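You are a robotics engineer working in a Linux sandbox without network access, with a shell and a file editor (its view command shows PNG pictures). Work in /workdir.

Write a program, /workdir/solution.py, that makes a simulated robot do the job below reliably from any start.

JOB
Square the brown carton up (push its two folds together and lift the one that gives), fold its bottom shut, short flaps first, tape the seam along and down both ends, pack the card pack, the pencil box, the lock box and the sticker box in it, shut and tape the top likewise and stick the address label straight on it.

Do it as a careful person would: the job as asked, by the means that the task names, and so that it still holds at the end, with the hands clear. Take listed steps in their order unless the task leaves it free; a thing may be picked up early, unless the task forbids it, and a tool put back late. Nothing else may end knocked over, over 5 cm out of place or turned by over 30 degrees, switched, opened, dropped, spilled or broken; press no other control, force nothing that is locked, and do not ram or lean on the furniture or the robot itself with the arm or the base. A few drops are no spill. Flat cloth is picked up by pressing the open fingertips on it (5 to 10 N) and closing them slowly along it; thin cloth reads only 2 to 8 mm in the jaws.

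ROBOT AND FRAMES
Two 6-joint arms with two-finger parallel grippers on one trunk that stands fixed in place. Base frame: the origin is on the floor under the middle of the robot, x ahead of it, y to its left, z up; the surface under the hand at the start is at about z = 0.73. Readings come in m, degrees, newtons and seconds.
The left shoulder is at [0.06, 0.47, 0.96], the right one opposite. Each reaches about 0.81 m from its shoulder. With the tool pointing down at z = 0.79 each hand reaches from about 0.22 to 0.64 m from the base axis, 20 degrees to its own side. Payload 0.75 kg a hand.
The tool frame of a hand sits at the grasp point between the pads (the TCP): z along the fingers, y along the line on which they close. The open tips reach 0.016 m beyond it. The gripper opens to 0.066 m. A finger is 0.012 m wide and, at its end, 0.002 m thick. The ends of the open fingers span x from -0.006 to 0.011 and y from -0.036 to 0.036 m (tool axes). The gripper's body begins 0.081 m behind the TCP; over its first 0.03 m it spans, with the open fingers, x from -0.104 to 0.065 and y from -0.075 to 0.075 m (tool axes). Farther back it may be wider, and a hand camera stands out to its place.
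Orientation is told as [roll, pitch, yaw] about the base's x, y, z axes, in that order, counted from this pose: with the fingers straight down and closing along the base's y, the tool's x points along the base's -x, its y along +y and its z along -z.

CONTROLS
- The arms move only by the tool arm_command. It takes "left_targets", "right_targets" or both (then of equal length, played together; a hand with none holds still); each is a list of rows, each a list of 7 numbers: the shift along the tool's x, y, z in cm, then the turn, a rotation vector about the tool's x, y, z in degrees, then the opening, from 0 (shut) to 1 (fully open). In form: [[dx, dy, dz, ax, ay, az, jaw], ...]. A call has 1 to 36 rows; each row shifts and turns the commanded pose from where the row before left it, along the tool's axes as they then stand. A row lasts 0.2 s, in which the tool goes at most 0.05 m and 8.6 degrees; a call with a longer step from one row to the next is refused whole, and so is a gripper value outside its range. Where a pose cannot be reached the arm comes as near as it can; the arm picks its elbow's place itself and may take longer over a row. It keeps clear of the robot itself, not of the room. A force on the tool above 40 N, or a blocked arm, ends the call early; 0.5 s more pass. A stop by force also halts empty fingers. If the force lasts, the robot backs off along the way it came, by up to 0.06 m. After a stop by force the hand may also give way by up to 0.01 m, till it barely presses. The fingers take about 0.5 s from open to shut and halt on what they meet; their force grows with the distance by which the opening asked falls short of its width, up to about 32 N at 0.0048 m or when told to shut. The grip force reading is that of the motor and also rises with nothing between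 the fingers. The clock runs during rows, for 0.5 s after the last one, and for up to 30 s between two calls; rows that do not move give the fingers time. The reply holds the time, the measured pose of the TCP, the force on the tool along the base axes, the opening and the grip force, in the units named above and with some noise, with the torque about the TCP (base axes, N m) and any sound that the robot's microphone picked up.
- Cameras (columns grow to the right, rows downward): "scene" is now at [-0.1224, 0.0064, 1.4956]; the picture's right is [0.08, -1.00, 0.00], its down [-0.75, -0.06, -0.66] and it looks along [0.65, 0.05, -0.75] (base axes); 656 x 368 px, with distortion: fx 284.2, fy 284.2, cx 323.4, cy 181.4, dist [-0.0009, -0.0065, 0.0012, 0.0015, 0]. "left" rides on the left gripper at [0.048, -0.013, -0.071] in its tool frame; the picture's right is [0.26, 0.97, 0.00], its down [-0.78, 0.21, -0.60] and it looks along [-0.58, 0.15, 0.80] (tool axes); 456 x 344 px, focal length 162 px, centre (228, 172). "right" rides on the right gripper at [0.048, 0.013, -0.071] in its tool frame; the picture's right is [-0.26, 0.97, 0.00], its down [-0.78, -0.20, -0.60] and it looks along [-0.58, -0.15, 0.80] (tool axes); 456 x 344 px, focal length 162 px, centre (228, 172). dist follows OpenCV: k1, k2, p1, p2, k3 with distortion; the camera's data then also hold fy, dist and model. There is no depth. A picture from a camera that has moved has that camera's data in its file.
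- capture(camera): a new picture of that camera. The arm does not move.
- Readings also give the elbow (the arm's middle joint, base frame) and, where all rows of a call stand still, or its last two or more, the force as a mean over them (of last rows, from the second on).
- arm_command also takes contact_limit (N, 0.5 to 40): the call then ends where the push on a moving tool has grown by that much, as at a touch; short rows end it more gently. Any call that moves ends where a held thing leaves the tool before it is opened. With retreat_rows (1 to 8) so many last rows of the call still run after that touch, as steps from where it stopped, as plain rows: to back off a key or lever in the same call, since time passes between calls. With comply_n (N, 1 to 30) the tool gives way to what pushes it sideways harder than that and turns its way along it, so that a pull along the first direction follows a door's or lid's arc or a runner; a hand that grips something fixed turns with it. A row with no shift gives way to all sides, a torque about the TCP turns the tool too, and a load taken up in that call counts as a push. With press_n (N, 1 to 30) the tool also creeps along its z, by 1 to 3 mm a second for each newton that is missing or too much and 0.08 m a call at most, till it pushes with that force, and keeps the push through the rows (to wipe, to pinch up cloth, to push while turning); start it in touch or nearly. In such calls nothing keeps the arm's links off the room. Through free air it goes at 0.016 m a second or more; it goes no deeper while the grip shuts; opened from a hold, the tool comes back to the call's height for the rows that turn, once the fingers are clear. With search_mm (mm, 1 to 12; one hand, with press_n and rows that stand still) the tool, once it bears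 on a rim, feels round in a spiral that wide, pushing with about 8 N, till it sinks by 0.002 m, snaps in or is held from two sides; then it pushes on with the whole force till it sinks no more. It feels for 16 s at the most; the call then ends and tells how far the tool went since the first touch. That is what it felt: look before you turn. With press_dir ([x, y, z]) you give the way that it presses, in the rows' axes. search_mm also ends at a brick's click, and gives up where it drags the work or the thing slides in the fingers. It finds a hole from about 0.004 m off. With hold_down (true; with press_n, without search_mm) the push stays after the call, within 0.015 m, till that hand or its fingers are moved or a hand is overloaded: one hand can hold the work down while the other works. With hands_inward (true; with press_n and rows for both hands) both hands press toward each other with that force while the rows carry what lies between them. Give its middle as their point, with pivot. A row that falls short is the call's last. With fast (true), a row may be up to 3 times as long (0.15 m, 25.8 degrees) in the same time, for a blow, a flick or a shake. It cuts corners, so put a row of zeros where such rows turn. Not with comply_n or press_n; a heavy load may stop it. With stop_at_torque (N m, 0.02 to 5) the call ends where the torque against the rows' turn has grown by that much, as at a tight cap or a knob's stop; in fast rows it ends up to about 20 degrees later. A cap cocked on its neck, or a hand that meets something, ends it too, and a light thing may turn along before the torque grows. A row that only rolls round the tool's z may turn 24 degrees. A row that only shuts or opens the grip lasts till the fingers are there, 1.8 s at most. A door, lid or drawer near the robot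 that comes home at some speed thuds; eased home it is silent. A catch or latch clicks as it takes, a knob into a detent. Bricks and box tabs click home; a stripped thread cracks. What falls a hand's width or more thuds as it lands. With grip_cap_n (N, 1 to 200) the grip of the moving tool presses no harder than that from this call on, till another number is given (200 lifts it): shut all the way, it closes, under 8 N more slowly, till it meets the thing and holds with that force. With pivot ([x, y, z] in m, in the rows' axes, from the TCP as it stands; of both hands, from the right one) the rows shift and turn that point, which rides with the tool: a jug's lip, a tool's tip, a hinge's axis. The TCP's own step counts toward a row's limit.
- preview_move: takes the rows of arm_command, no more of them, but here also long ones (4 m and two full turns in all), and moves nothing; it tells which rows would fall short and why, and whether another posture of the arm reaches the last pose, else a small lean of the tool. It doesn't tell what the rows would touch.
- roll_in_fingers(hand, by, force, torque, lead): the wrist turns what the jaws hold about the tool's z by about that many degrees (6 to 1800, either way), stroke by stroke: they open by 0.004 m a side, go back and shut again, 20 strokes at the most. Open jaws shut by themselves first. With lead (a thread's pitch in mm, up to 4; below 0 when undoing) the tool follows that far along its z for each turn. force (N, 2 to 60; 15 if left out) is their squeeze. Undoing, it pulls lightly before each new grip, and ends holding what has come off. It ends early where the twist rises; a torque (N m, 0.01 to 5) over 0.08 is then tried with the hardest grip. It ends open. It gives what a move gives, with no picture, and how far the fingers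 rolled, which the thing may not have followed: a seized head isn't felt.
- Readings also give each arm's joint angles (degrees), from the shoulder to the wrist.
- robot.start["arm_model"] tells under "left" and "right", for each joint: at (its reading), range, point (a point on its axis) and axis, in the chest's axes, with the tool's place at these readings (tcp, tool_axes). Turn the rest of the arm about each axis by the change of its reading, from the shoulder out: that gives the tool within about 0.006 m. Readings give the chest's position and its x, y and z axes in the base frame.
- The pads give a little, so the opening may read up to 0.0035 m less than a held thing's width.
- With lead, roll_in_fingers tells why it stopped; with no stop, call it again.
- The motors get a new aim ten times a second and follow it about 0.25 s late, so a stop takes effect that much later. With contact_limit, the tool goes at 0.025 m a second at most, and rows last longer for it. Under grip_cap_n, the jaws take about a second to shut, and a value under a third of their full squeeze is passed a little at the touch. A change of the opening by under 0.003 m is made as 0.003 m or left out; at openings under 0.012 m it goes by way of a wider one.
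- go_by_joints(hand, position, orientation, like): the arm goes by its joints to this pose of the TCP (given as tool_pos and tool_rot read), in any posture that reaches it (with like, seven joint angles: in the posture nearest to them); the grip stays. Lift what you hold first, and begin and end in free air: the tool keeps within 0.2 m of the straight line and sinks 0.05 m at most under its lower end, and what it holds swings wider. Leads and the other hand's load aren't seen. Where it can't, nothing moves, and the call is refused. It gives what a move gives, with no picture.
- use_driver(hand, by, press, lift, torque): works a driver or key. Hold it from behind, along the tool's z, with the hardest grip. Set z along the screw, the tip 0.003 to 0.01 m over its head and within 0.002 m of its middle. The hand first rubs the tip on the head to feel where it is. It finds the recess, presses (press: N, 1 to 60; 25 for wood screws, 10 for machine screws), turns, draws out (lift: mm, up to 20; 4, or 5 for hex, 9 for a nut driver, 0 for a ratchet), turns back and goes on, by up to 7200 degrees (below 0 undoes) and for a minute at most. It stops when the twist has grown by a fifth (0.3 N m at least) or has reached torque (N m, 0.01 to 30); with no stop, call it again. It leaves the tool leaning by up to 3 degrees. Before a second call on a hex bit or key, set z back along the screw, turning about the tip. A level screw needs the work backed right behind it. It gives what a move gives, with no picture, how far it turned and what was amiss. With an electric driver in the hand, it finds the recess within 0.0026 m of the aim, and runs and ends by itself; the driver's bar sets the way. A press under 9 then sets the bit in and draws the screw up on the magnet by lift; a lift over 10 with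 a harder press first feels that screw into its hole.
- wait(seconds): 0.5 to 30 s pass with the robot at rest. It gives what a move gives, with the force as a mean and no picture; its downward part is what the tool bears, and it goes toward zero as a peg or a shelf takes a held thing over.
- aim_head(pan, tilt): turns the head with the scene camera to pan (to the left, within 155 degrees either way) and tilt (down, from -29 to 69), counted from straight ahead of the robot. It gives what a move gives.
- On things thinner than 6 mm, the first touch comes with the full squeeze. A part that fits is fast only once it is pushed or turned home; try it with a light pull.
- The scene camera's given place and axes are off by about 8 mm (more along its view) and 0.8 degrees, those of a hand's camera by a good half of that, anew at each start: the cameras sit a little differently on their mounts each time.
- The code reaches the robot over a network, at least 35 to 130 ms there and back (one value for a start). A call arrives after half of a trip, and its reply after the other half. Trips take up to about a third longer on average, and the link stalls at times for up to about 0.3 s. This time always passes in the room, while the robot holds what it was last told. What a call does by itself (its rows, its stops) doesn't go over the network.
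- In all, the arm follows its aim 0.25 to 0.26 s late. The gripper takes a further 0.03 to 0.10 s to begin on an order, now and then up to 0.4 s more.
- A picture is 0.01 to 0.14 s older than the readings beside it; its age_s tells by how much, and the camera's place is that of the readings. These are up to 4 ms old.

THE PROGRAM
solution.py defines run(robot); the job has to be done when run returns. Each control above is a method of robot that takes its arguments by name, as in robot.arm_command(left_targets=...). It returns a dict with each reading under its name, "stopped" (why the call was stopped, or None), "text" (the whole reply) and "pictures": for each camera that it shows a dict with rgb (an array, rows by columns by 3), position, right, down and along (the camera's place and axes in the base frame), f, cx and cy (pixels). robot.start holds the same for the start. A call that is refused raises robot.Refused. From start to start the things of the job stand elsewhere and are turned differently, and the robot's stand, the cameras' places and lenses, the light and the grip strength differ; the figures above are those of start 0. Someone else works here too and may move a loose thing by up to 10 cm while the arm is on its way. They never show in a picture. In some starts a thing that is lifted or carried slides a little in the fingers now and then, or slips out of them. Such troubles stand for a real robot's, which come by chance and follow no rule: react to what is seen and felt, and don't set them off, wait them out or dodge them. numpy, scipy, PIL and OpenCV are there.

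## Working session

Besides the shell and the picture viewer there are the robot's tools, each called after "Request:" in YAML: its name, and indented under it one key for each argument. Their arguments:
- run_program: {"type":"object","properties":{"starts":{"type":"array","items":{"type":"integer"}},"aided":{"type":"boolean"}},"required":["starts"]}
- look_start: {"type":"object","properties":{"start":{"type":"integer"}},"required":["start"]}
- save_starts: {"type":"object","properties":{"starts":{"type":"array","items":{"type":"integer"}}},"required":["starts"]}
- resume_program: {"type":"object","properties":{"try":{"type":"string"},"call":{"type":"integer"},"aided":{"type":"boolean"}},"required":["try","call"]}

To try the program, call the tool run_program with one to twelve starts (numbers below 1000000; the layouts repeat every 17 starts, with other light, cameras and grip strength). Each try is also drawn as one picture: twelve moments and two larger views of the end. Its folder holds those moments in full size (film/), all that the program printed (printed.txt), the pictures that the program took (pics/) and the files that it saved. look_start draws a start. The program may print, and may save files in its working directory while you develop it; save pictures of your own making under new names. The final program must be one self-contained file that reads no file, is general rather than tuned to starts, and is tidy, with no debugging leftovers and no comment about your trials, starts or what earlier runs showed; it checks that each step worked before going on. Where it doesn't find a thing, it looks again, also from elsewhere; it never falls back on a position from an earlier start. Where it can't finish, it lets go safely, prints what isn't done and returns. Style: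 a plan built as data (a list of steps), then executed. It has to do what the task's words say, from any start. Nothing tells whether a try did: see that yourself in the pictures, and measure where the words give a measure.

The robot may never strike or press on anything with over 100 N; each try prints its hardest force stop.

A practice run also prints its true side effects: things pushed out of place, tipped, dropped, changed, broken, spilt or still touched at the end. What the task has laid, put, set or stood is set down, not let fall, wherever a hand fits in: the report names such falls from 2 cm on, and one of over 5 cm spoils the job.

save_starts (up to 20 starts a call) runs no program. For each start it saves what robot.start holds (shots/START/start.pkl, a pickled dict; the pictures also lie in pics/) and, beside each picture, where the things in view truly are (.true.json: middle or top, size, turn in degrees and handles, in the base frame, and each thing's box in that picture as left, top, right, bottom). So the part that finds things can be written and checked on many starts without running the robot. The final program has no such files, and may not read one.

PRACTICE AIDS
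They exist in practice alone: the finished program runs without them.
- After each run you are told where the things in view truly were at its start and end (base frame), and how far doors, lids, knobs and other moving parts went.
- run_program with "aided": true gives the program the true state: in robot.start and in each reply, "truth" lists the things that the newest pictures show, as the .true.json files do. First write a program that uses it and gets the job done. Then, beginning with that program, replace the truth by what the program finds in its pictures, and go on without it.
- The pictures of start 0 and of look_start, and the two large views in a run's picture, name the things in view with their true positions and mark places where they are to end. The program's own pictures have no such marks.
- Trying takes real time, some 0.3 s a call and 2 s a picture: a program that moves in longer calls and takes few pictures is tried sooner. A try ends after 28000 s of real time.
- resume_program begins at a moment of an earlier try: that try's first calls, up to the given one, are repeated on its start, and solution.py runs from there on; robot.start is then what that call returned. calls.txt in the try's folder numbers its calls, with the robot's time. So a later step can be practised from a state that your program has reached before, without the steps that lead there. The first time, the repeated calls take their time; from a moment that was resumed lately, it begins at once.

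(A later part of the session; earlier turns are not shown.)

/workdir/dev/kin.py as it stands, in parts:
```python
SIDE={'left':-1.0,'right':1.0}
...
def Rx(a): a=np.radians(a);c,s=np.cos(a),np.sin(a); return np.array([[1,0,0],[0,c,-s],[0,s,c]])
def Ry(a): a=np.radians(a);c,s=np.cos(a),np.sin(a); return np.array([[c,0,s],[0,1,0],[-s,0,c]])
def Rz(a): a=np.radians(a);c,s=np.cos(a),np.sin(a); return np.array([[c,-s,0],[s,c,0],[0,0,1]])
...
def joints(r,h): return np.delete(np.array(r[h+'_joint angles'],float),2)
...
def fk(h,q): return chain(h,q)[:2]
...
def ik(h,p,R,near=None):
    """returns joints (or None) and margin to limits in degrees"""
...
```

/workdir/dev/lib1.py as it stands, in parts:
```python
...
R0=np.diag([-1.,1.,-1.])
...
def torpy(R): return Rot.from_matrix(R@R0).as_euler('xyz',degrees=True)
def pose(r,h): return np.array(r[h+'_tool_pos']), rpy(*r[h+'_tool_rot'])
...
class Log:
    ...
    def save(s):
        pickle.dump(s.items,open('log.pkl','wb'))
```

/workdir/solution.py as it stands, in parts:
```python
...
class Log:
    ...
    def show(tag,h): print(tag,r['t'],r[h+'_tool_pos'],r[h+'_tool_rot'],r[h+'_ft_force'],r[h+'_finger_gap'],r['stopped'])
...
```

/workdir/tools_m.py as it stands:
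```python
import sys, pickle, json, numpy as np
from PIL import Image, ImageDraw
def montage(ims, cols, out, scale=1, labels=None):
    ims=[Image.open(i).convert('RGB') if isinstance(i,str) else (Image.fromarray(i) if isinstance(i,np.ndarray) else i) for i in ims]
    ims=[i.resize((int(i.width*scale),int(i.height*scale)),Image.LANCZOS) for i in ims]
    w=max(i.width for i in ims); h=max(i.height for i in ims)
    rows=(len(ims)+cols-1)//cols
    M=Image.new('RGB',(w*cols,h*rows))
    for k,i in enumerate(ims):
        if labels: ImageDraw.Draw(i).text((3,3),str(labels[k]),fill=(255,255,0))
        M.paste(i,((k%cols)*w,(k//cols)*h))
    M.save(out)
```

View /workdir/v/a.png

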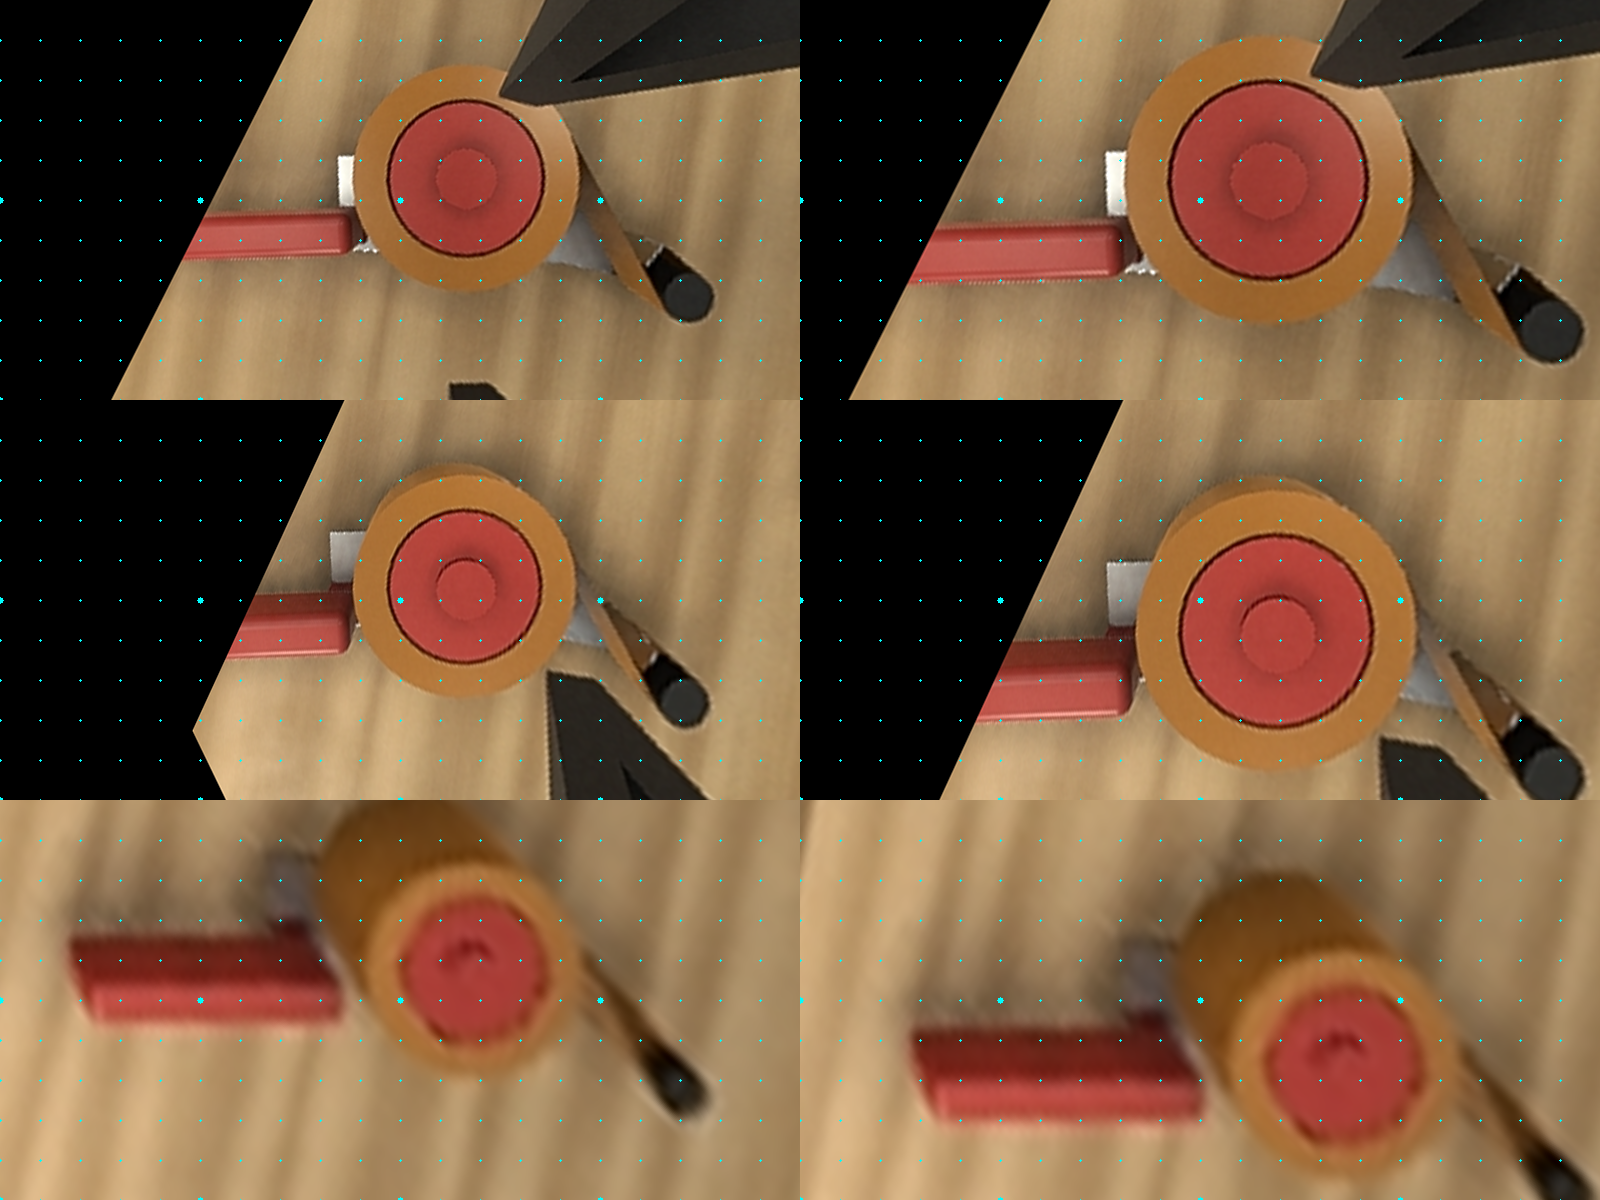

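```bash
cd /workdir
cat > dev/mot.py <<'EOF'
np.set_printoptions(precision=3,suppress=True,linewidth=190)
X,Y,Z=np.eye(3)
def unit(v): v=np.asarray(v,float); return v/np.linalg.norm(v)
def rotv(R): return Rot.from_matrix(R).as_rotvec(degrees=True)
def rotm(v): return Rot.from_rotvec(v,degrees=True).as_matrix()
def T(p=(0,0,0),R=np.eye(3)):
    M=np.eye(4); M[:3,:3]=R; M[:3,3]=p; return M
def inv(M): return T(-M[:3,:3].T@M[:3,3],M[:3,:3].T)
def app(M,p): return np.asarray(p,float)@M[:3,:3].T+M[:3,3]
def aim(z,y):
    z=unit(z); x=unit(np.cross(y,z)); return np.array([x,np.cross(z,x),z]).T
def mix(A,B,f): return T(A[:3,3]+(B[:3,3]-A[:3,3])*f,A[:3,:3]@rotm(rotv(A[:3,:3].T@B[:3,:3])*f))
def dist(A,B): return np.linalg.norm(A[:3,3]-B[:3,3]),np.linalg.norm(rotv(A[:3,:3].T@B[:3,:3]))
def sh(M,d): return T(M[:3,3]+np.asarray(d,float),M[:3,:3])
class Unreachable(Exception): pass
class Bot:
    def __init__(s,robot):
        s.robot=robot; s.r=robot.start; s.truth={}; s.note(robot.start)
        s.cmd={h:s.at(h) for h in SIDE}; s.jaw={h:min(1,s.r[h+'_finger_gap']/0.0659) for h in SIDE}; s.verbose=True; s.n=0
    def note(s,r):
        if 'truth' in r:
            s.fresh={t['name']:t for t in r['truth']}; s.truth.update(s.fresh)
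    def call(s,name,**k):
        r=getattr(s.robot,name)(**k); s.note(r); s.n+=1
        if 't' in r: s.r=r
        for l in r['text'].split('\n'):
            if ':' not in l and l!='taken' or 'sound' in l or 'micro' in l or 'heard' in l: print('   !',l)
        return r
    def at(s,h): return T(*pose(s.r,h))
    def q(s,h): return joints(s.r,h)
    def force(s,h): return np.array(s.r[h+'_ft_force'])
    def gap(s,h): return s.r[h+'_finger_gap']
    def pic(s,c): return s.call('capture',camera=c)['pictures'][c]
    def play(s,paths,jaws=None,check=True,tag='',**opt):
        """paths: hand -> list of poses, one per row"""
        n=max(len(p) for p in paths.values()); jaws=jaws or {}
        paths={h:list(p)+[p[-1]]*(n-len(p)) for h,p in paths.items()}
        if check:
            for h,p in paths.items():
                q=s.q(h)
                for i,M in enumerate(p):
                    q2,m=ik(h,M[:3,3],M[:3,:3],q)
                    if m<0: raise Unreachable(f'{h} {tag} row {i}/{n} {M[:3,3]} {q2} {m:.1f}')
                    q=q2
        for a in range(0,n,36):
            args={};before=dict(s.cmd)
            for h,p in paths.items():
                rows=[];M=s.cmd[h]; J=jaws.get(h,s.jaw[h]); J=[J]*n if np.isscalar(J) else list(J)+[J[-1]]*(n-len(J))
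                for N,j in zip(p[a:a+36],J[a:a+36]):
                    D=inv(M)@N; rows.append([float(v) for v in (*D[:3,3]*100,*rotv(D[:3,:3]),j)]); M=N
                args[h+'_targets']=rows; s.cmd[h]=M; s.jaw[h]=rows[-1][6]
            r=s.call('arm_command',**args,**opt)
            if r['stopped']:
                print('   STOP',r['stopped'])
                for h,p in paths.items():
                    c=[before[h]]+p[a:a+36]; c=[mix(A,B,f) for A,B in zip(c,c[1:]) for f in np.linspace(0,1,11)]
                    s.cmd[h]=min(c,key=lambda M:np.dot(dist(M,s.at(h)),(1,0.002)))
                break
        if s.verbose:
            for h in paths:
                print(f"#{s.n} t={s.r['t']} {tag} {h[0]} at",s.at(h)[:3,3],'err',((s.at(h)-s.cmd[h])[:3,3]*1000).round(0),rotv(s.at(h)[:3,:3]@s.cmd[h][:3,:3].T).round(1),'F',s.force(h),'M',s.r[h+'_moment'],'gap',s.gap(h),'q',s.q(h).round(0))
        return not r['stopped']
    def dense(s,h,way,step=0.04,turn=8.):
        out=[];M=s.cmd[h]
        for N in way:
            d,a=dist(M,N); n=max(1,int(np.ceil(max(d/step,a/turn)-1e-6))); out+=[mix(M,N,(i+1)/n) for i in range(n)]; M=N
        return out
    def move(s,h,*way,step=0.04,turn=8.,jaw=None,hold=0,**opt):
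        p=s.dense(h,way,step,turn); return s.play({h:p+[p[-1]]*hold},None if jaw is None else {h:jaw},**opt)
    def move2(s,L,R,step=0.04,turn=8.,jaws=None,hold=0,**opt):
        out={'left':[],'right':[]}; A,B=s.cmd['left'],s.cmd['right']
        for A2,B2 in zip(L,R):
            n=max(1,int(np.ceil(max(*np.divide(dist(A,A2),(step,turn)),*np.divide(dist(B,B2),(step,turn)))-1e-6)))
            out['left']+=[mix(A,A2,(i+1)/n) for i in range(n)]; out['right']+=[mix(B,B2,(i+1)/n) for i in range(n)]; A,B=A2,B2
        return s.play({h:p+[p[-1]]*hold for h,p in out.items()},jaws,**opt)
    def jpath(s,h,M,like=None,step=0.04,turn=8.):
        q0=ik(h,s.cmd[h][:3,3],s.cmd[h][:3,:3],s.q(h))[0]; q1,m=ik(h,M[:3,3],M[:3,:3],like)
        if m<0: raise Unreachable(f'{h} {M[:3,3]} {q1} {m:.1f}')
        if q0 is None: q0=s.q(h)
        n=1
        while True:
            P=[T(*fk(h,q0+(q1-q0)*i/n)) for i in range(n+1)]
            if all(d<=step and a<=turn for d,a in(dist(A,B) for A,B in zip([s.cmd[h]]+P[1:],P[1:]))) and np.abs(q1-q0).max()/n<=10: return P[1:]
            n+=1
    def swing(s,h,M,like=None,jaw=None,step=0.04,turn=8.,**opt):
        return s.play({h:s.jpath(h,M,like,step,turn)},None if jaw is None else {h:jaw},check=False,**opt)
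    def grip(s,h,j,rows=3,**opt): return s.play({h:[s.cmd[h]]*rows},{h:j},check=False,**opt)
    def state(s,tag=''):
        o=[]
        for n,t in s.fresh.items():
            if 'now' in t: o.append(''.join(w[0] for w in n.split()[2:]).upper()+f"={t['now']:.0f}")
            elif n in('brown carton','red tape gun','brown carton inside') or 'tape' in n: o.append(f"{n.split()[-1]}{t.get('centre',t.get('top'))} y{t.get('yaw')} t{t.get('tilt')}")
        print('   TRUE',tag,' '.join(o))
def look_from(h,eye,target,up=Z):
    """tool pose that puts the hand camera at eye, looking at target a little below the fingertips"""
    s=SIDE[h]; a=unit(np.subtract(target,eye)); r=unit(np.cross(up,a)); C=np.array([r,np.cross(a,r),a]).T
    Ct=np.array([unit([-.26*s,.97,0]),unit([-.78,-.2*s,-.6]),unit([-.58,-.15*s,.8])]).T; u,_,v=np.linalg.svd(Ct); Ct=u@v
    R=C@Rx(-14)@Ct.T
    return T(np.array(eye)-R@[.048,.013*s,-.071],R)
def run(robot):
    robot=Log(robot); b=Bot(robot)
    try: body(b)
    except Exception:
        import traceback; traceback.print_exc(file=__import__('sys').stdout)
    finally: robot.save(); print('real',round(time.time()-robot.t0))
EOF
cat > mk.sh <<'EOF'
#!/bin/bash
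cd /workdir; cat dev/lib1.py dev/kin.py dev/mot.py "$@" > solution.py; python3 -m py_compile solution.py
EOF
chmod +x mk.sh
cat > dev/fake.py <<'EOF'
"""dry run of solution.py on a kinematic stand-in: python3 dev/fake.py START"""
import sys,pickle,json,copy,os
ns={}; exec(open('/workdir/solution.py').read(),ns); globals().update({k:v for k,v in ns.items() if not k.startswith('__')})
class Fake:
    class Refused(Exception): pass
    def __init__(s,n):
        s.start=pickle.load(open(f'/workdir/shots/{n}/start.pkl','rb')); tr={}
        for c in('scene','left','right'):
            for t in json.load(open(f'/workdir/shots/{n}/pics/000_{c}.true.json'))['things']: tr[t['name']]=t
        s.start['truth']=list(tr.values()); s.r=copy.copy(s.start); s.r['text']='a: 0'; s.M={h:T(*pose(s.r,h)) for h in SIDE}
    def arm_command(s,**k):
        s.r=dict(s.r)
        for h in SIDE:
            for row in k.get(h+'_targets',[]):
                assert np.linalg.norm(row[:3])<=5*(3 if k.get('fast') else 1) and np.linalg.norm(row[3:6])<=8.6*(3 if k.get('fast') else 1),row
                s.M[h]=s.M[h]@T(np.array(row[:3])/100,rotm(row[3:6])); q,m=ik(h,s.M[h][:3,3],s.M[h][:3,:3],joints(s.r,h))
                if m<0: print('FAKE unreachable',h,q,m)
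                if q is not None: s.r[h+'_joint angles']=list(np.insert(q,2,0))
                s.r[h+'_finger_gap']=round(row[6]*0.0659,4)
            s.r[h+'_tool_pos']=list(s.M[h][:3,3]); s.r[h+'_tool_rot']=list(torpy(s.M[h][:3,:3]))
        s.r['t']=round(s.r['t']+.5+.2*len(k.get('left_targets',k.get('right_targets'))),1); return s.r
    def __getattr__(s,n): return lambda **k: s.r
os.makedirs('/tmp/fake',exist_ok=True); os.chdir('/tmp/fake'); run(Fake(int(sys.argv[1])))
EOF
cat > dev/e1.py <<'EOF'
def body(b):
    g=b.truth['red tape gun']; G=T(g['centre'],Rz(g['yaw']))
    H=T([-0.058,-0.017,-0.002],Ry(-20)@R0)
    b.call('aim_head',pan=-25,tilt=45)
    b.move('right',sh(G@H,[0,0,.12]),tag='over'); b.move('right',sh(G@H,[0,0,.05]),tag='over'); b.pic('right')
    b.move('right',G@H,step=.01,tag='down'); b.pic('right')
    b.grip('right',0,tag='grip'); b.pic('right'); b.pic('scene'); b.state()
    b.move('right',sh(G@H,[0,0,.06]),step=.01,tag='lift'); b.pic('right'); b.pic('scene'); b.state()
    b.move('right',sh(G@H,[0,0,.25]),tag='lift')
    def gun(p,tilt,head=135):
        R=Rz(head)@np.array([-X,Z,Y]).T@Rz(-tilt)
        return T(np.array(p)-R@[.141,-.05,0],R)@H
    b.swing('right',gun([.47,-.33,.86],60),tag='turn'); b.pic('right'); b.pic('scene'); b.state()
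    b.swing('left',look_from('left',[.42,-.03,.88],[.47,-.33,.8]),tag='look'); b.pic('left')
    b.move('right',gun([.47,-.33,.78],60),tag='low'); b.pic('left')
    for z in (.765,.755,.75,.745):
        b.move('right',gun([.47,-.33,z],60),step=.004,tag='press'); b.pic('left'); b.state()
    for d in (.02,.06,.1):
        b.move('right',gun([.47-d*.707,-.33+d*.707,.745],60),step=.005,tag='pull'); b.pic('left'); b.pic('scene'); b.state()
    b.move('right',gun([.47-.12*.707,-.33+.12*.707,.79],60),step=.005,tag='raise'); b.pic('left'); b.pic('scene'); b.pic('right'); b.state()
    print(b.fresh.keys())
EOF
./mk.sh dev/e1.py && python3 dev/fake.py 7 | grep -v TRUE
```

```text
#2 t=2.3 over r at [ 0.402 -0.653  0.877] err [-0.  0. -0.] [-0.  0. -0.] F [0.1 0.6 0.5] M [0.02, -0.01, 0.03] gap 0.0659 q [-35.   8. 120.  22.  40. -61.]
#3 t=3.2 over r at [ 0.402 -0.653  0.807] err [-0.  0. -0.] [ 0.  0. -0.] F [0.1 0.6 0.5] M [0.02, -0.01, 0.03] gap 0.0659 q [-35.  18. 123.  31.  28. -71.]
#5 t=4.7 down r at [ 0.402 -0.653  0.757] err [-0.  0. -0.] [ 0.  0. -0.] F [0.1 0.6 0.5] M [0.02, -0.01, 0.03] gap 0.0659 q [-35.  26. 124.  42.  21. -84.]
#7 t=5.8 grip r at [ 0.402 -0.653  0.757] err [-0.  0. -0.] [ 0.  0. -0.] F [0.1 0.6 0.5] M [0.02, -0.01, 0.03] gap 0.0 q [-35.  26. 124.  42.  21. -84.]
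#10 t=7.5 lift r at [ 0.402 -0.653  0.817] err [-0.  0. -0.] [ 0.  0. -0.] F [0.1 0.6 0.5] M [0.02, -0.01, 0.03] gap 0.0 q [-35.  16. 123.  29.  30. -70.]
#13 t=9.0 lift r at [ 0.402 -0.653  1.007] err [-0.  0. -0.] [ 0.  0. -0.] F [0.1 0.6 0.5] M [0.02, -0.01, 0.03] gap 0.0 q [-35.  -3. 106.  16.  63. -51.]
#14 t=15.5 turn r at [ 0.421 -0.278  1.049] err [-0. -0. -0.] [0. 0. 0.] F [0.1 0.6 0.5] M [0.02, -0.01, 0.03] gap 0.0 q [  22.  -18.  139.  -42.  -18. -175.]
#17 t=19.8 look l at [ 0.435 -0.115  0.876] err [-0.  0.  0.] [ 0. -0. -0.] F [-1.2  1.3  0.8] M [0.0, 0.0, 0.03] gap 0.0659 q [ 51.  51.  59.  50.  31. -79.]
Traceback (most recent call last):
  File "<string>", line 163, in run
  File "<string>", line 181, in body
  File "<string>", line 130, in move
  File "<string>", line 104, in play
Unreachable: right low row 0/2 [ 0.421 -0.278  1.009] [  22.102  -12.219  143.487  -27.948  -26.359 -189.924] -14.9
real 0
```

```bash
cd /workdir && python3 - <<'EOF'
s=open('dev/e1.py').read()
s=s.replace("head=135","head=120").replace("[.47,-.33,","[.5,-.28,").replace(".47-d*.707,-.33+d*.707",".5-d*.5,-.28+d*.866").replace(".47-.12*.707,-.33+.12*.707",".5-.12*.5,-.28+.12*.866").replace(",60)",",50)").replace("[.42,-.03,.88]","[.56,.02,.88]")
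open('dev/e1.py','w').write(s)
EOF
./mk.sh dev/e1.py && python3 dev/fake.py 7 | grep -v TRUE | sed 's/err.*gap//'
```

```text
#2 t=2.3 over r at [ 0.402 -0.653  0.877]  0.0659 q [-35.   8. 120.  22.  40. -61.]
#3 t=3.2 over r at [ 0.402 -0.653  0.807]  0.0659 q [-35.  18. 123.  31.  28. -71.]
#5 t=4.7 down r at [ 0.402 -0.653  0.757]  0.0659 q [-35.  26. 124.  42.  21. -84.]
#7 t=5.8 grip r at [ 0.402 -0.653  0.757]  0.0 q [-35.  26. 124.  42.  21. -84.]
#10 t=7.5 lift r at [ 0.402 -0.653  0.817]  0.0 q [-35.  16. 123.  29.  30. -70.]
#13 t=9.0 lift r at [ 0.402 -0.653  1.007]  0.0 q [-35.  -3. 106.  16.  63. -51.]
#14 t=13.5 turn r at [ 0.45  -0.19   1.034]  0.0 q [ 47.  -0. 125.  61. -34.  90.]
Traceback (most recent call last):
  File "<string>", line 163, in run
  File "<string>", line 180, in body
  File "<string>", line 147, in swing
  File "<string>", line 139, in jpath
Unreachable: left [ 0.543 -0.065  0.876] None -22.3
real 0
```

```bash
cd /workdir && sed -i 's/\[.56,.02,.88\]/[.52,.06,.88]/' dev/e1.py && ./mk.sh dev/e1.py && python3 dev/fake.py 7 | grep -v TRUE | sed 's/err.*gap//' | tail -12
```

```text
#17 t=18.0 look l at [ 0.515 -0.027  0.879]  0.0659 q [ 36.  57.  49.  56.  55. -98.]
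#19 t=18.9 low r at [ 0.45  -0.19   0.954]  0.0 q [ 47.  12. 130.  45. -44. 111.]
#21 t=20.2 press r at [ 0.45  -0.19   0.939]  0.0 q [ 47.  14. 131.  43. -46. 114.]
#23 t=21.3 press r at [ 0.45  -0.19   0.929]  0.0 q [ 47.  16. 131.  42. -48. 116.]
#25 t=22.2 press r at [ 0.45  -0.19   0.924]  0.0 q [ 47.  17. 131.  41. -48. 117.]
#27 t=23.1 press r at [ 0.45  -0.19   0.919]  0.0 q [ 47.  18. 131.  41. -49. 118.]
#29 t=24.4 pull r at [ 0.44  -0.173  0.919]  0.0 q [ 51.  18. 130.  45. -50. 115.]
#32 t=26.5 pull r at [ 0.42  -0.138  0.919]  0.0 q [ 57.  20. 126.  54. -51. 111.]
#35 t=28.6 pull r at [ 0.4   -0.104  0.919]  0.0 q [ 63.  23. 121.  61. -53. 106.]
#38 t=31.1 raise r at [ 0.39  -0.086  0.964]  0.0 q [ 66.  17. 118.  70. -51.  95.]
dict_keys(['brown carton', 'card pack', 'brown carton inside', 'pencil box', 'lock box', 'sticker box', 'address label', 'brown carton back wall', 'brown carton back bottom flap', 'brown carton back top flap', 'brown carton front bottom flap', 'brown carton left wall', 'brown carton left bottom flap', 'brown carton front top flap', 'brown carton left top flap', 'red tape gun'])
real 0
```

```bash
cd /workdir && sed -i 's/\[.5,-.28,/[.53,-.33,/g; s/\.5-d\*\.5,-\.28+/.53-d*.5,-.33+/; s/\.5-\.12\*\.5,-\.28+/.53-.12*.5,-.33+/' dev/e1.py && ./mk.sh dev/e1.py && python3 dev/fake.py 7 | grep -v TRUE | sed 's/err.*gap//' | tail -13
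```

```text
#14 t=13.5 turn r at [ 0.48  -0.24   1.034]  0.0 q [ 36.  -2. 128.  45. -27. 102.]
#17 t=18.0 look l at [ 0.523 -0.027  0.881]  0.0659 q [ 36.  55.  53.  59.  50. -99.]
#19 t=18.9 low r at [ 0.48  -0.24   0.954]  0.0 q [ 36.  10. 133.  30. -41. 120.]
#21 t=20.2 press r at [ 0.48  -0.24   0.939]  0.0 q [ 36.  13. 133.  28. -43. 122.]
#23 t=21.3 press r at [ 0.48  -0.24   0.929]  0.0 q [ 36.  15. 133.  27. -45. 124.]
#25 t=22.2 press r at [ 0.48  -0.24   0.924]  0.0 q [ 36.  16. 133.  27. -46. 124.]
#27 t=23.1 press r at [ 0.48  -0.24   0.919]  0.0 q [ 36.  17. 133.  26. -47. 125.]
#29 t=24.4 pull r at [ 0.47  -0.223  0.919]  0.0 q [ 40.  17. 133.  31. -48. 122.]
#32 t=26.5 pull r at [ 0.45  -0.188  0.919]  0.0 q [ 48.  18. 131.  41. -49. 118.]
#35 t=28.6 pull r at [ 0.43  -0.154  0.919]  0.0 q [ 54.  20. 127.  50. -51. 113.]
#38 t=31.1 raise r at [ 0.42  -0.136  0.964]  0.0 q [ 58.  13. 124.  60. -47. 101.]
dict_keys(['brown carton', 'card pack', 'brown carton inside', 'pencil box', 'lock box', 'sticker box', 'address label', 'brown carton back wall', 'brown carton back bottom flap', 'brown carton back top flap', 'brown carton front bottom flap', 'brown carton left wall', 'brown carton left bottom flap', 'brown carton front top flap', 'brown carton left top flap', 'red tape gun'])
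real 0
```

Request:
run_program:
  starts: [7]
  aided: true

```text
start 7: the program ran to its end; ended at 38 s after 41 calls; force stops 0; side effects: parcel gun is still touched; picture: runs/004_start7/film.png
truly, at the start (base frame, m): brown carton middle [0.437, -0.225, 0.732], turned -90.0 degrees; card pack middle [0.388, -0.025, 0.742], turned -67.0 degrees; brown carton inside top [0.397, -0.225, 0.808], turned -90.0 degrees; pencil box middle [0.51, -0.033, 0.739], turned 86.0 degrees; lock box middle [0.345, 0.16, 0.746], turned -77.0 degrees; sticker box middle [0.44, 0.176, 0.744], turned -127.0 degrees; address label middle [0.58, 0.01, 0.806], turned -90.0 degrees; brown carton back wall middle [0.437, -0.375, 0.741], turned to 178.0 degrees (shut 90.0, open 0.0); brown carton back bottom flap middle [0.353, -0.375, 0.741], turned to 0.0 degrees (shut 90.0, open 0.0); brown carton back top flap middle [0.521, -0.375, 0.741], turned to 0.0 degrees (shut 90.0, open 0.0); brown carton front bottom flap middle [0.353, -0.225, 0.732], turned to 0.0 degrees (shut 90.0, open 0.0); brown carton left wall middle [0.437, -0.195, 0.738], turned to 2.0 degrees (shut 90.0, open 0.0); brown carton left bottom flap middle [0.357, -0.195, 0.738], turned to 0.0 degrees (shut 90.0, open 0.0); brown carton front top flap middle [0.521, -0.225, 0.732], turned to 0.0 degrees (shut 90.0, open 0.0); brown carton left top flap middle [0.517, -0.195, 0.738], turned to 0.0 degrees (shut 90.0, open 0.0); red tape gun middle [0.456, -0.626, 0.759], turned 10.0 degrees
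truly, at the end (base frame, m): brown carton middle [0.391, -0.226, 0.732], turned -80.0 degrees; card pack middle [0.388, -0.025, 0.742], turned -67.0 degrees; brown carton inside top [0.352, -0.233, 0.808], turned -80.0 degrees; pencil box middle [0.51, -0.033, 0.739], turned 86.0 degrees; lock box middle [0.345, 0.16, 0.746], turned -77.0 degrees; sticker box middle [0.44, 0.176, 0.744], turned -127.0 degrees; address label middle [0.58, 0.01, 0.806], turned -90.0 degrees; red tape gun middle [0.461, -0.179, 0.914], turned -32.0 degrees; label feeder middle [0.633, 0.01, 0.767], turned -90.0 degrees; brown carton left top flap middle [0.464, -0.182, 0.738], turned to 0.0 degrees (shut 90.0, open 0.0); brown carton left wall middle [0.385, -0.196, 0.738], turned to 2.0 degrees (shut 90.0, open 0.0); brown carton front top flap middle [0.473, -0.211, 0.732], turned to -0.0 degrees (shut 90.0, open 0.0); brown carton left bottom flap middle [0.307, -0.21, 0.738], turned to 0.0 degrees (shut 90.0, open 0.0); brown carton front bottom flap middle [0.308, -0.241, 0.732], turned to 0.0 degrees (shut 90.0, open 0.0); brown carton back wall middle [0.417, -0.373, 0.741], turned to 178.0 degrees (shut 90.0, open 0.0); brown carton back top flap middle [0.5, -0.358, 0.741], turned to 0.0 degrees (shut 90.0, open 0.0)
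truly, parts that move: brown carton back wall turns from 90 (shut) to 0 (open) degrees: 178 at the start, 178 to 178 on the way, 178 at the end; brown carton back bottom flap turns from 90 (shut) to 0 (open) degrees: 0 at the start, 0 to 0 on the way, 0 at the end; brown carton back top flap turns from 90 (shut) to 0 (open) degrees: 0 at the start, 0 to 0 on the way, 0 at the end; brown carton front bottom flap turns from 90 (shut) to 0 (open) degrees: 0 at the start, 0 to 0 on the way, 0 at the end; brown carton left wall turns from 90 (shut) to 0 (open) degrees: 2 at the start, 2 to 2 on the way, 2 at the end; brown carton left bottom flap turns from 90 (shut) to 0 (open) degrees: 0 at the start, 0 to 0 on the way, 0 at the end; brown carton front top flap turns from 90 (shut) to 0 (open) degrees: 0 at the start, 0 to 0 on the way, -0 at the end; brown carton left top flap turns from 90 (shut) to 0 (open) degrees: 0 at the start, 0 to 0 on the way, 0 at the end
side[0.397, -0.225, 0.808] y-90.0 tNone gun[0.522, -0.274, 0.897] y-29.0 t107 LTF=0 LW=2 FTF=0 LBF=0 FBF=0 BW=178 BTF=0
#25 t=27.0 press r at [ 0.481 -0.241  0.922] err [ 0. -0. -2.] [-0.   1.1 -0.3] F [ 0.5  0.1 -0.1] M [0.15, 0.42, 0.01] gap 0.0217 q [ 36.  15. 133.  28. -45. 124.]
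   TRUE  carton[0.437, -0.225, 0.732] y-90.0 t0 inside[0.397, -0.225, 0.808] y-90.0 tNone gun[0.522, -0.274, 0.891] y-29.0 t106 LTF=0 LW=2 FTF=0 LBF=0 FBF=0 BW=178 BTF=0
#27 t=28.1 press r at [ 0.481 -0.24   0.918] err [ 1.  0. -1.] [ 0.1  1.  -0.3] F [ 0.6  0.3 -0.6] M [0.11, 0.43, 0.0] gap 0.0217 q [ 36.  16. 133.  27. -46. 125.]
   TRUE  carton[0.437, -0.225, 0.732] y-90.0 t0 inside[0.397, -0.225, 0.808] y-90.0 tNone gun[0.522, -0.274, 0.887] y-29.0 t107 LTF=0 LW=2 FTF=0 LBF=0 FBF=0 BW=178 BTF=0
#29 t=29.6 pull r at [ 0.469 -0.227  0.914] err [-1. -4. -5.] [-0.2  1.5 -0.5] F [-2.9 -3.1 -2.2] M [0.2, 0.3, 0.06] gap 0.0217 q [ 40.  17. 133.  32. -46. 122.]
   TRUE  carton[0.429, -0.225, 0.732] y-89.0 t0 inside[0.389, -0.226, 0.808] y-89.0 tNone gun[0.51, -0.261, 0.883] y-30.0 t106 LW=2 LTF=0 FTF=0 LBF=0 FBF=0 BW=178 BTF=0
#32 t=32.1 pull r at [ 0.45  -0.195  0.912] err [-0. -7. -6.] [-0.3  1.3 -0.4] F [-2.7 -4.9 -0.9] M [0.2, 0.32, 0.1] gap 0.0217 q [ 47.  18. 131.  41. -48. 118.]
   TRUE  carton[0.412, -0.225, 0.732] y-86.0 t0 inside[0.373, -0.227, 0.809] y-86.0 tNone gun[0.491, -0.229, 0.882] y-30.0 t106 LW=2 LTF=0 FTF=-0 LBF=0 FBF=0 BW=178 BTF=0
#35 t=34.5 pull r at [ 0.43  -0.159  0.912] err [ 0. -5. -6.] [-0.4  1.3 -0.4] F [-1.7 -5.6 -1.5] M [0.22, 0.32, 0.13] gap 0.0217 q [ 54.  20. 128.  50. -50. 113.]
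   TRUE  carton[0.395, -0.225, 0.732] y-81.0 t0 inside[0.356, -0.231, 0.808] y-81.0 tNone gun[0.472, -0.194, 0.882] y-30.0 t106 LTF=0 LW=2 FTF=-0 LBF=0 FBF=0 BTF=0 BW=178
#38 t=37.4 raise r at [ 0.42  -0.143  0.945] err [ -0.  -6. -19.] [-1.6  1.7 -0.7] F [ 0.1 -0.7 -8.9] M [0.26, 0.12, -0.05] gap 0.0217 q [ 57.  15. 125.  60. -46. 102.]
   TRUE  carton[0.391, -0.226, 0.732] y-80.0 t0 inside[0.352, -0.233, 0.808] y-80.0 tNone gun[0.461, -0.179, 0.914] y-32.0 t105 LTF=0 LW=2 FTF=-0 LBF=0 FBF=0 BW=178 BTF=0
dict_keys(['brown carton', 'card pack', 'brown carton inside', 'pencil box', 'lock box', 'sticker box', 'address label', 'red tape gun', 'label feeder', 'brown carton left top flap', 'brown carton left wall', 'brown carton front top flap', 'brown carton left bottom flap', 'brown carton front bottom flap', 'brown carton back wall', 'brown carton back top flap'])
real 62
```

```bash
cd /workdir && cat > show.py <<'EOF'
"""python3 show.py RUN(-1=last) 'regex' cols scale [crop x0,y0,x1,y1 for scene] -> v/a.png"""
import sys,glob,re
from tools_m import *
runs=sorted(glob.glob('/workdir/runs/*'),key=lambda s:int(s.split('/')[-1].split('_')[0]))
a=sys.argv[1]; d=runs[int(a)] if a.startswith('-') else [r for r in runs if r.split('/')[-1].startswith(a.zfill(3)+'_')][0]
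f=[x for x in sorted(glob.glob(d+'/pics/*.png'),key=lambda s:int(s.split('/')[-1].split('_')[0])) if re.search(sys.argv[2],x.split('/')[-1])]
import os
if os.environ.get('S'): f=eval('f['+os.environ['S']+']')
crop=eval(sys.argv[5]) if len(sys.argv)>5 else None
ims=[]
for x in f:
    im=Image.open(x)
    if 'scene' not in x: im=im.rotate(180)
    if crop and ('scene' in x or not any('scene' in y for y in f)): im=im.crop(crop)
    if 'scene' in x and crop and any('scene' not in y for y in f): im=im.resize((456,int(456*im.height/im.width)),Image.LANCZOS)
    ims.append(im)
montage(ims,int(sys.argv[3]),'/workdir/v/'+os.environ.get('O','a')+'.png',float(sys.argv[4]),[x.split('/')[-1][:-4] for x in f]); print(d,len(f))
EOF
head -22 runs/004_start7/printed.txt | cut -c1-220; S=1: python3 show.py -1 left 3 1.3; O=b S=1: python3 show.py -1 'right|scene' 4 1 200,40,520,280
```

```text
#2 t=3.8 over r at [ 0.4   -0.647  0.874] err [-2.  5. -3.] [1.  0.3 0.1] F [-3.4  2.8  1. ] M [0.05, 0.07, 0.04] gap 0.0659 q [-35.   8. 121.  23.  40. -61.]
#3 t=4.8 over r at [ 0.406 -0.651  0.81 ] err [4. 2. 3.] [ 0.6 -0.6  0.1] F [ 2.6 -1.6  1.9] M [0.08, 0.03, 0.03] gap 0.0659 q [-35.  18. 123.  32.  29. -72.]
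#5 t=6.5 down r at [ 0.405 -0.65   0.76 ] err [4. 3. 3.] [ 0.6 -0.6 -0.1] F [ 0.9 -0.3  1.6] M [0.03, 0.03, 0.02] gap 0.0659 q [-35.  26. 124.  43.  22. -84.]
#7 t=8.3 grip r at [ 0.406 -0.65   0.759] err [4. 3. 2.] [ 0.6 -0.7  0.2] F [-0.7 -0.9  4.9] M [-0.01, 0.08, 0.1] gap 0.0218 q [-35.  26. 124.  44.  22. -85.]
   TRUE  carton[0.437, -0.225, 0.732] y-90.0 t0 inside[0.397, -0.225, 0.808] y-90.0 tNone gun[0.456, -0.627, 0.759] y10.0 t0 BW=178 BBF=0 BTF=0 LBF=0 LW=2 FBF=0
#10 t=10.4 lift r at [ 0.398 -0.645  0.806] err [ -4.   8. -10.] [1.8 1.1 0.5] F [ 0.5 -1.  -8.3] M [-0.19, 0.07, 0.03] gap 0.0217 q [-35.  18. 124.  31.  30. -71.]
   TRUE  carton[0.437, -0.225, 0.732] y-90.0 t0 inside[0.397, -0.225, 0.808] y-90.0 tNone gun[0.451, -0.623, 0.793] y9.0 t14 RW=2 RTF=-0 BW=178 BBF=0 BTF=0 LBF=0 LW=2
#13 t=12.3 lift r at [ 0.399 -0.648  0.99 ] err [ -3.   5. -17.] [1.9 1.9 0.6] F [ 0.3 -0.1 -7.1] M [-0.14, 0.24, 0.02] gap 0.0217 q [-35.  -2. 107.  16.  64. -51.]
#14 t=16.9 turn r at [ 0.48  -0.24   1.029] err [-1.  0. -5.] [0.2 1.1 0.3] F [ 1.1  0.7 -0.5] M [0.15, 0.37, 0.05] gap 0.0217 q [ 36.  -2. 128.  45. -26. 102.]
   TRUE  carton[0.437, -0.225, 0.732] y-90.0 t0 inside[0.397, -0.225, 0.808] y-90.0 tNone gun[0.521, -0.276, 0.997] y-29.0 t107 LTF=0 LW=2 LBF=0 BW=178 BTF=0 FBF=0 BBF=0
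#17 t=21.8 look l at [ 0.52  -0.028  0.882] err [-2. -1.  1.] [0.3 0.5 0. ] F [-7.4  5.   1.5] M [0.04, 0.05, -0.02] gap 0.0659 q [ 36.  55.  53.  59.  50. -98.]
#19 t=22.9 low r at [ 0.482 -0.241  0.953] err [ 1. -1. -0.] [ 0.3  1.2 -0.6] F [ 0.9  0.2 -0.6] M [0.14, 0.38, -0.02] gap 0.0217 q [ 36.  10. 132.  31. -39. 119.]
#21 t=24.5 press r at [ 0.481 -0.24   0.938] err [ 0. -0. -1.] [ 0.2  0.9 -0.3] F [ 0.4  1.2 -0.5] M [0.14, 0.4, -0.04] gap 0.0217 q [ 36.  12. 133.  29. -42. 122.]
   TRUE  carton[0.437, -0.225, 0.732] y-90.0 t0 inside[0.397, -0.225, 0.808] y-90.0 tNone gun[0.522, -0.274, 0.907] y-29.0 t107 LTF=0 LW=2 FTF=0 LBF=0 BW=178 BTF=0 FBF=0
#23 t=25.8 press r at [ 0.481 -0.24   0.928] err [ 0.  0. -1.] [ 0.1  1.  -0.2] F [-0.8  1.  -0.3] M [0.13, 0.43, 0.02] gap 0.0217 q [ 36.  14. 133.  28. -44. 123.]
   TRUE  carton[0.437, -0.225, 0.732] y-90.0 t0 inside[0.397, -0.225, 0.808] y-90.0 tNone gun[0.522, -0.274, 0.897] y-29.0 t107 LTF=0 LW=2 FTF=0 LBF=0 FBF=0 BW=178 BTF=0
#25 t=27.0 press r at [ 0.481 -0.241  0.922] err [ 0. -0. -2.] [-0.   1.1 -0.3] F [ 0.5  0.1 -0.1] M [0.15, 0.42, 0.01] gap 0.0217 q [ 36.  15. 133.  28. -45. 124.]
   TRUE  carton[0.437, -0.225, 0.732] y-90.0 t0 inside[0.397, -0.225, 0.808] y-90.0 tNone gun[0.522, -0.274, 0.891] y-29.0 t106 LTF=0 LW=2 FTF=0 LBF=0 FBF=0 BW=178 BTF=0
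#27 t=28.1 press r at [ 0.481 -0.24   0.918] err [ 1.  0. -1.] [ 0.1  1.  -0.3] F [ 0.6  0.3 -0.6] M [0.11, 0.43, 0.0] gap 0.0217 q [ 36.  16. 133.  27. -46. 125.]
   TRUE  carton[0.437, -0.225, 0.732] y-90.0 t0 inside[0.397, -0.225, 0.808] y-90.0 tNone gun[0.522, -0.274, 0.887] y-29.0 t107 LTF=0 LW=2 FTF=0 LBF=0 FBF=0 BW=178 BTF=0
#29 t=29.6 pull r at [ 0.469 -0.227  0.914] err [-1. -4. -5.] [-0.2  1.5 -0.5] F [-2.9 -3.1 -2.2] M [0.2, 0.3, 0.06] gap 0.0217 q [ 40.  17. 133.  32. -46. 122.]
   TRUE  carton[0.429, -0.225, 0.732] y-89.0 t0 inside[0.389, -0.226, 0.808] y-89.0 tNone gun[0.51, -0.261, 0.883] y-30.0 t106 LW=2 LTF=0 FTF=0 LBF=0 FBF=0 BW=178 BTF=0
/workdir/runs/004_start7 10
/workdir/runs/004_start7 14
```

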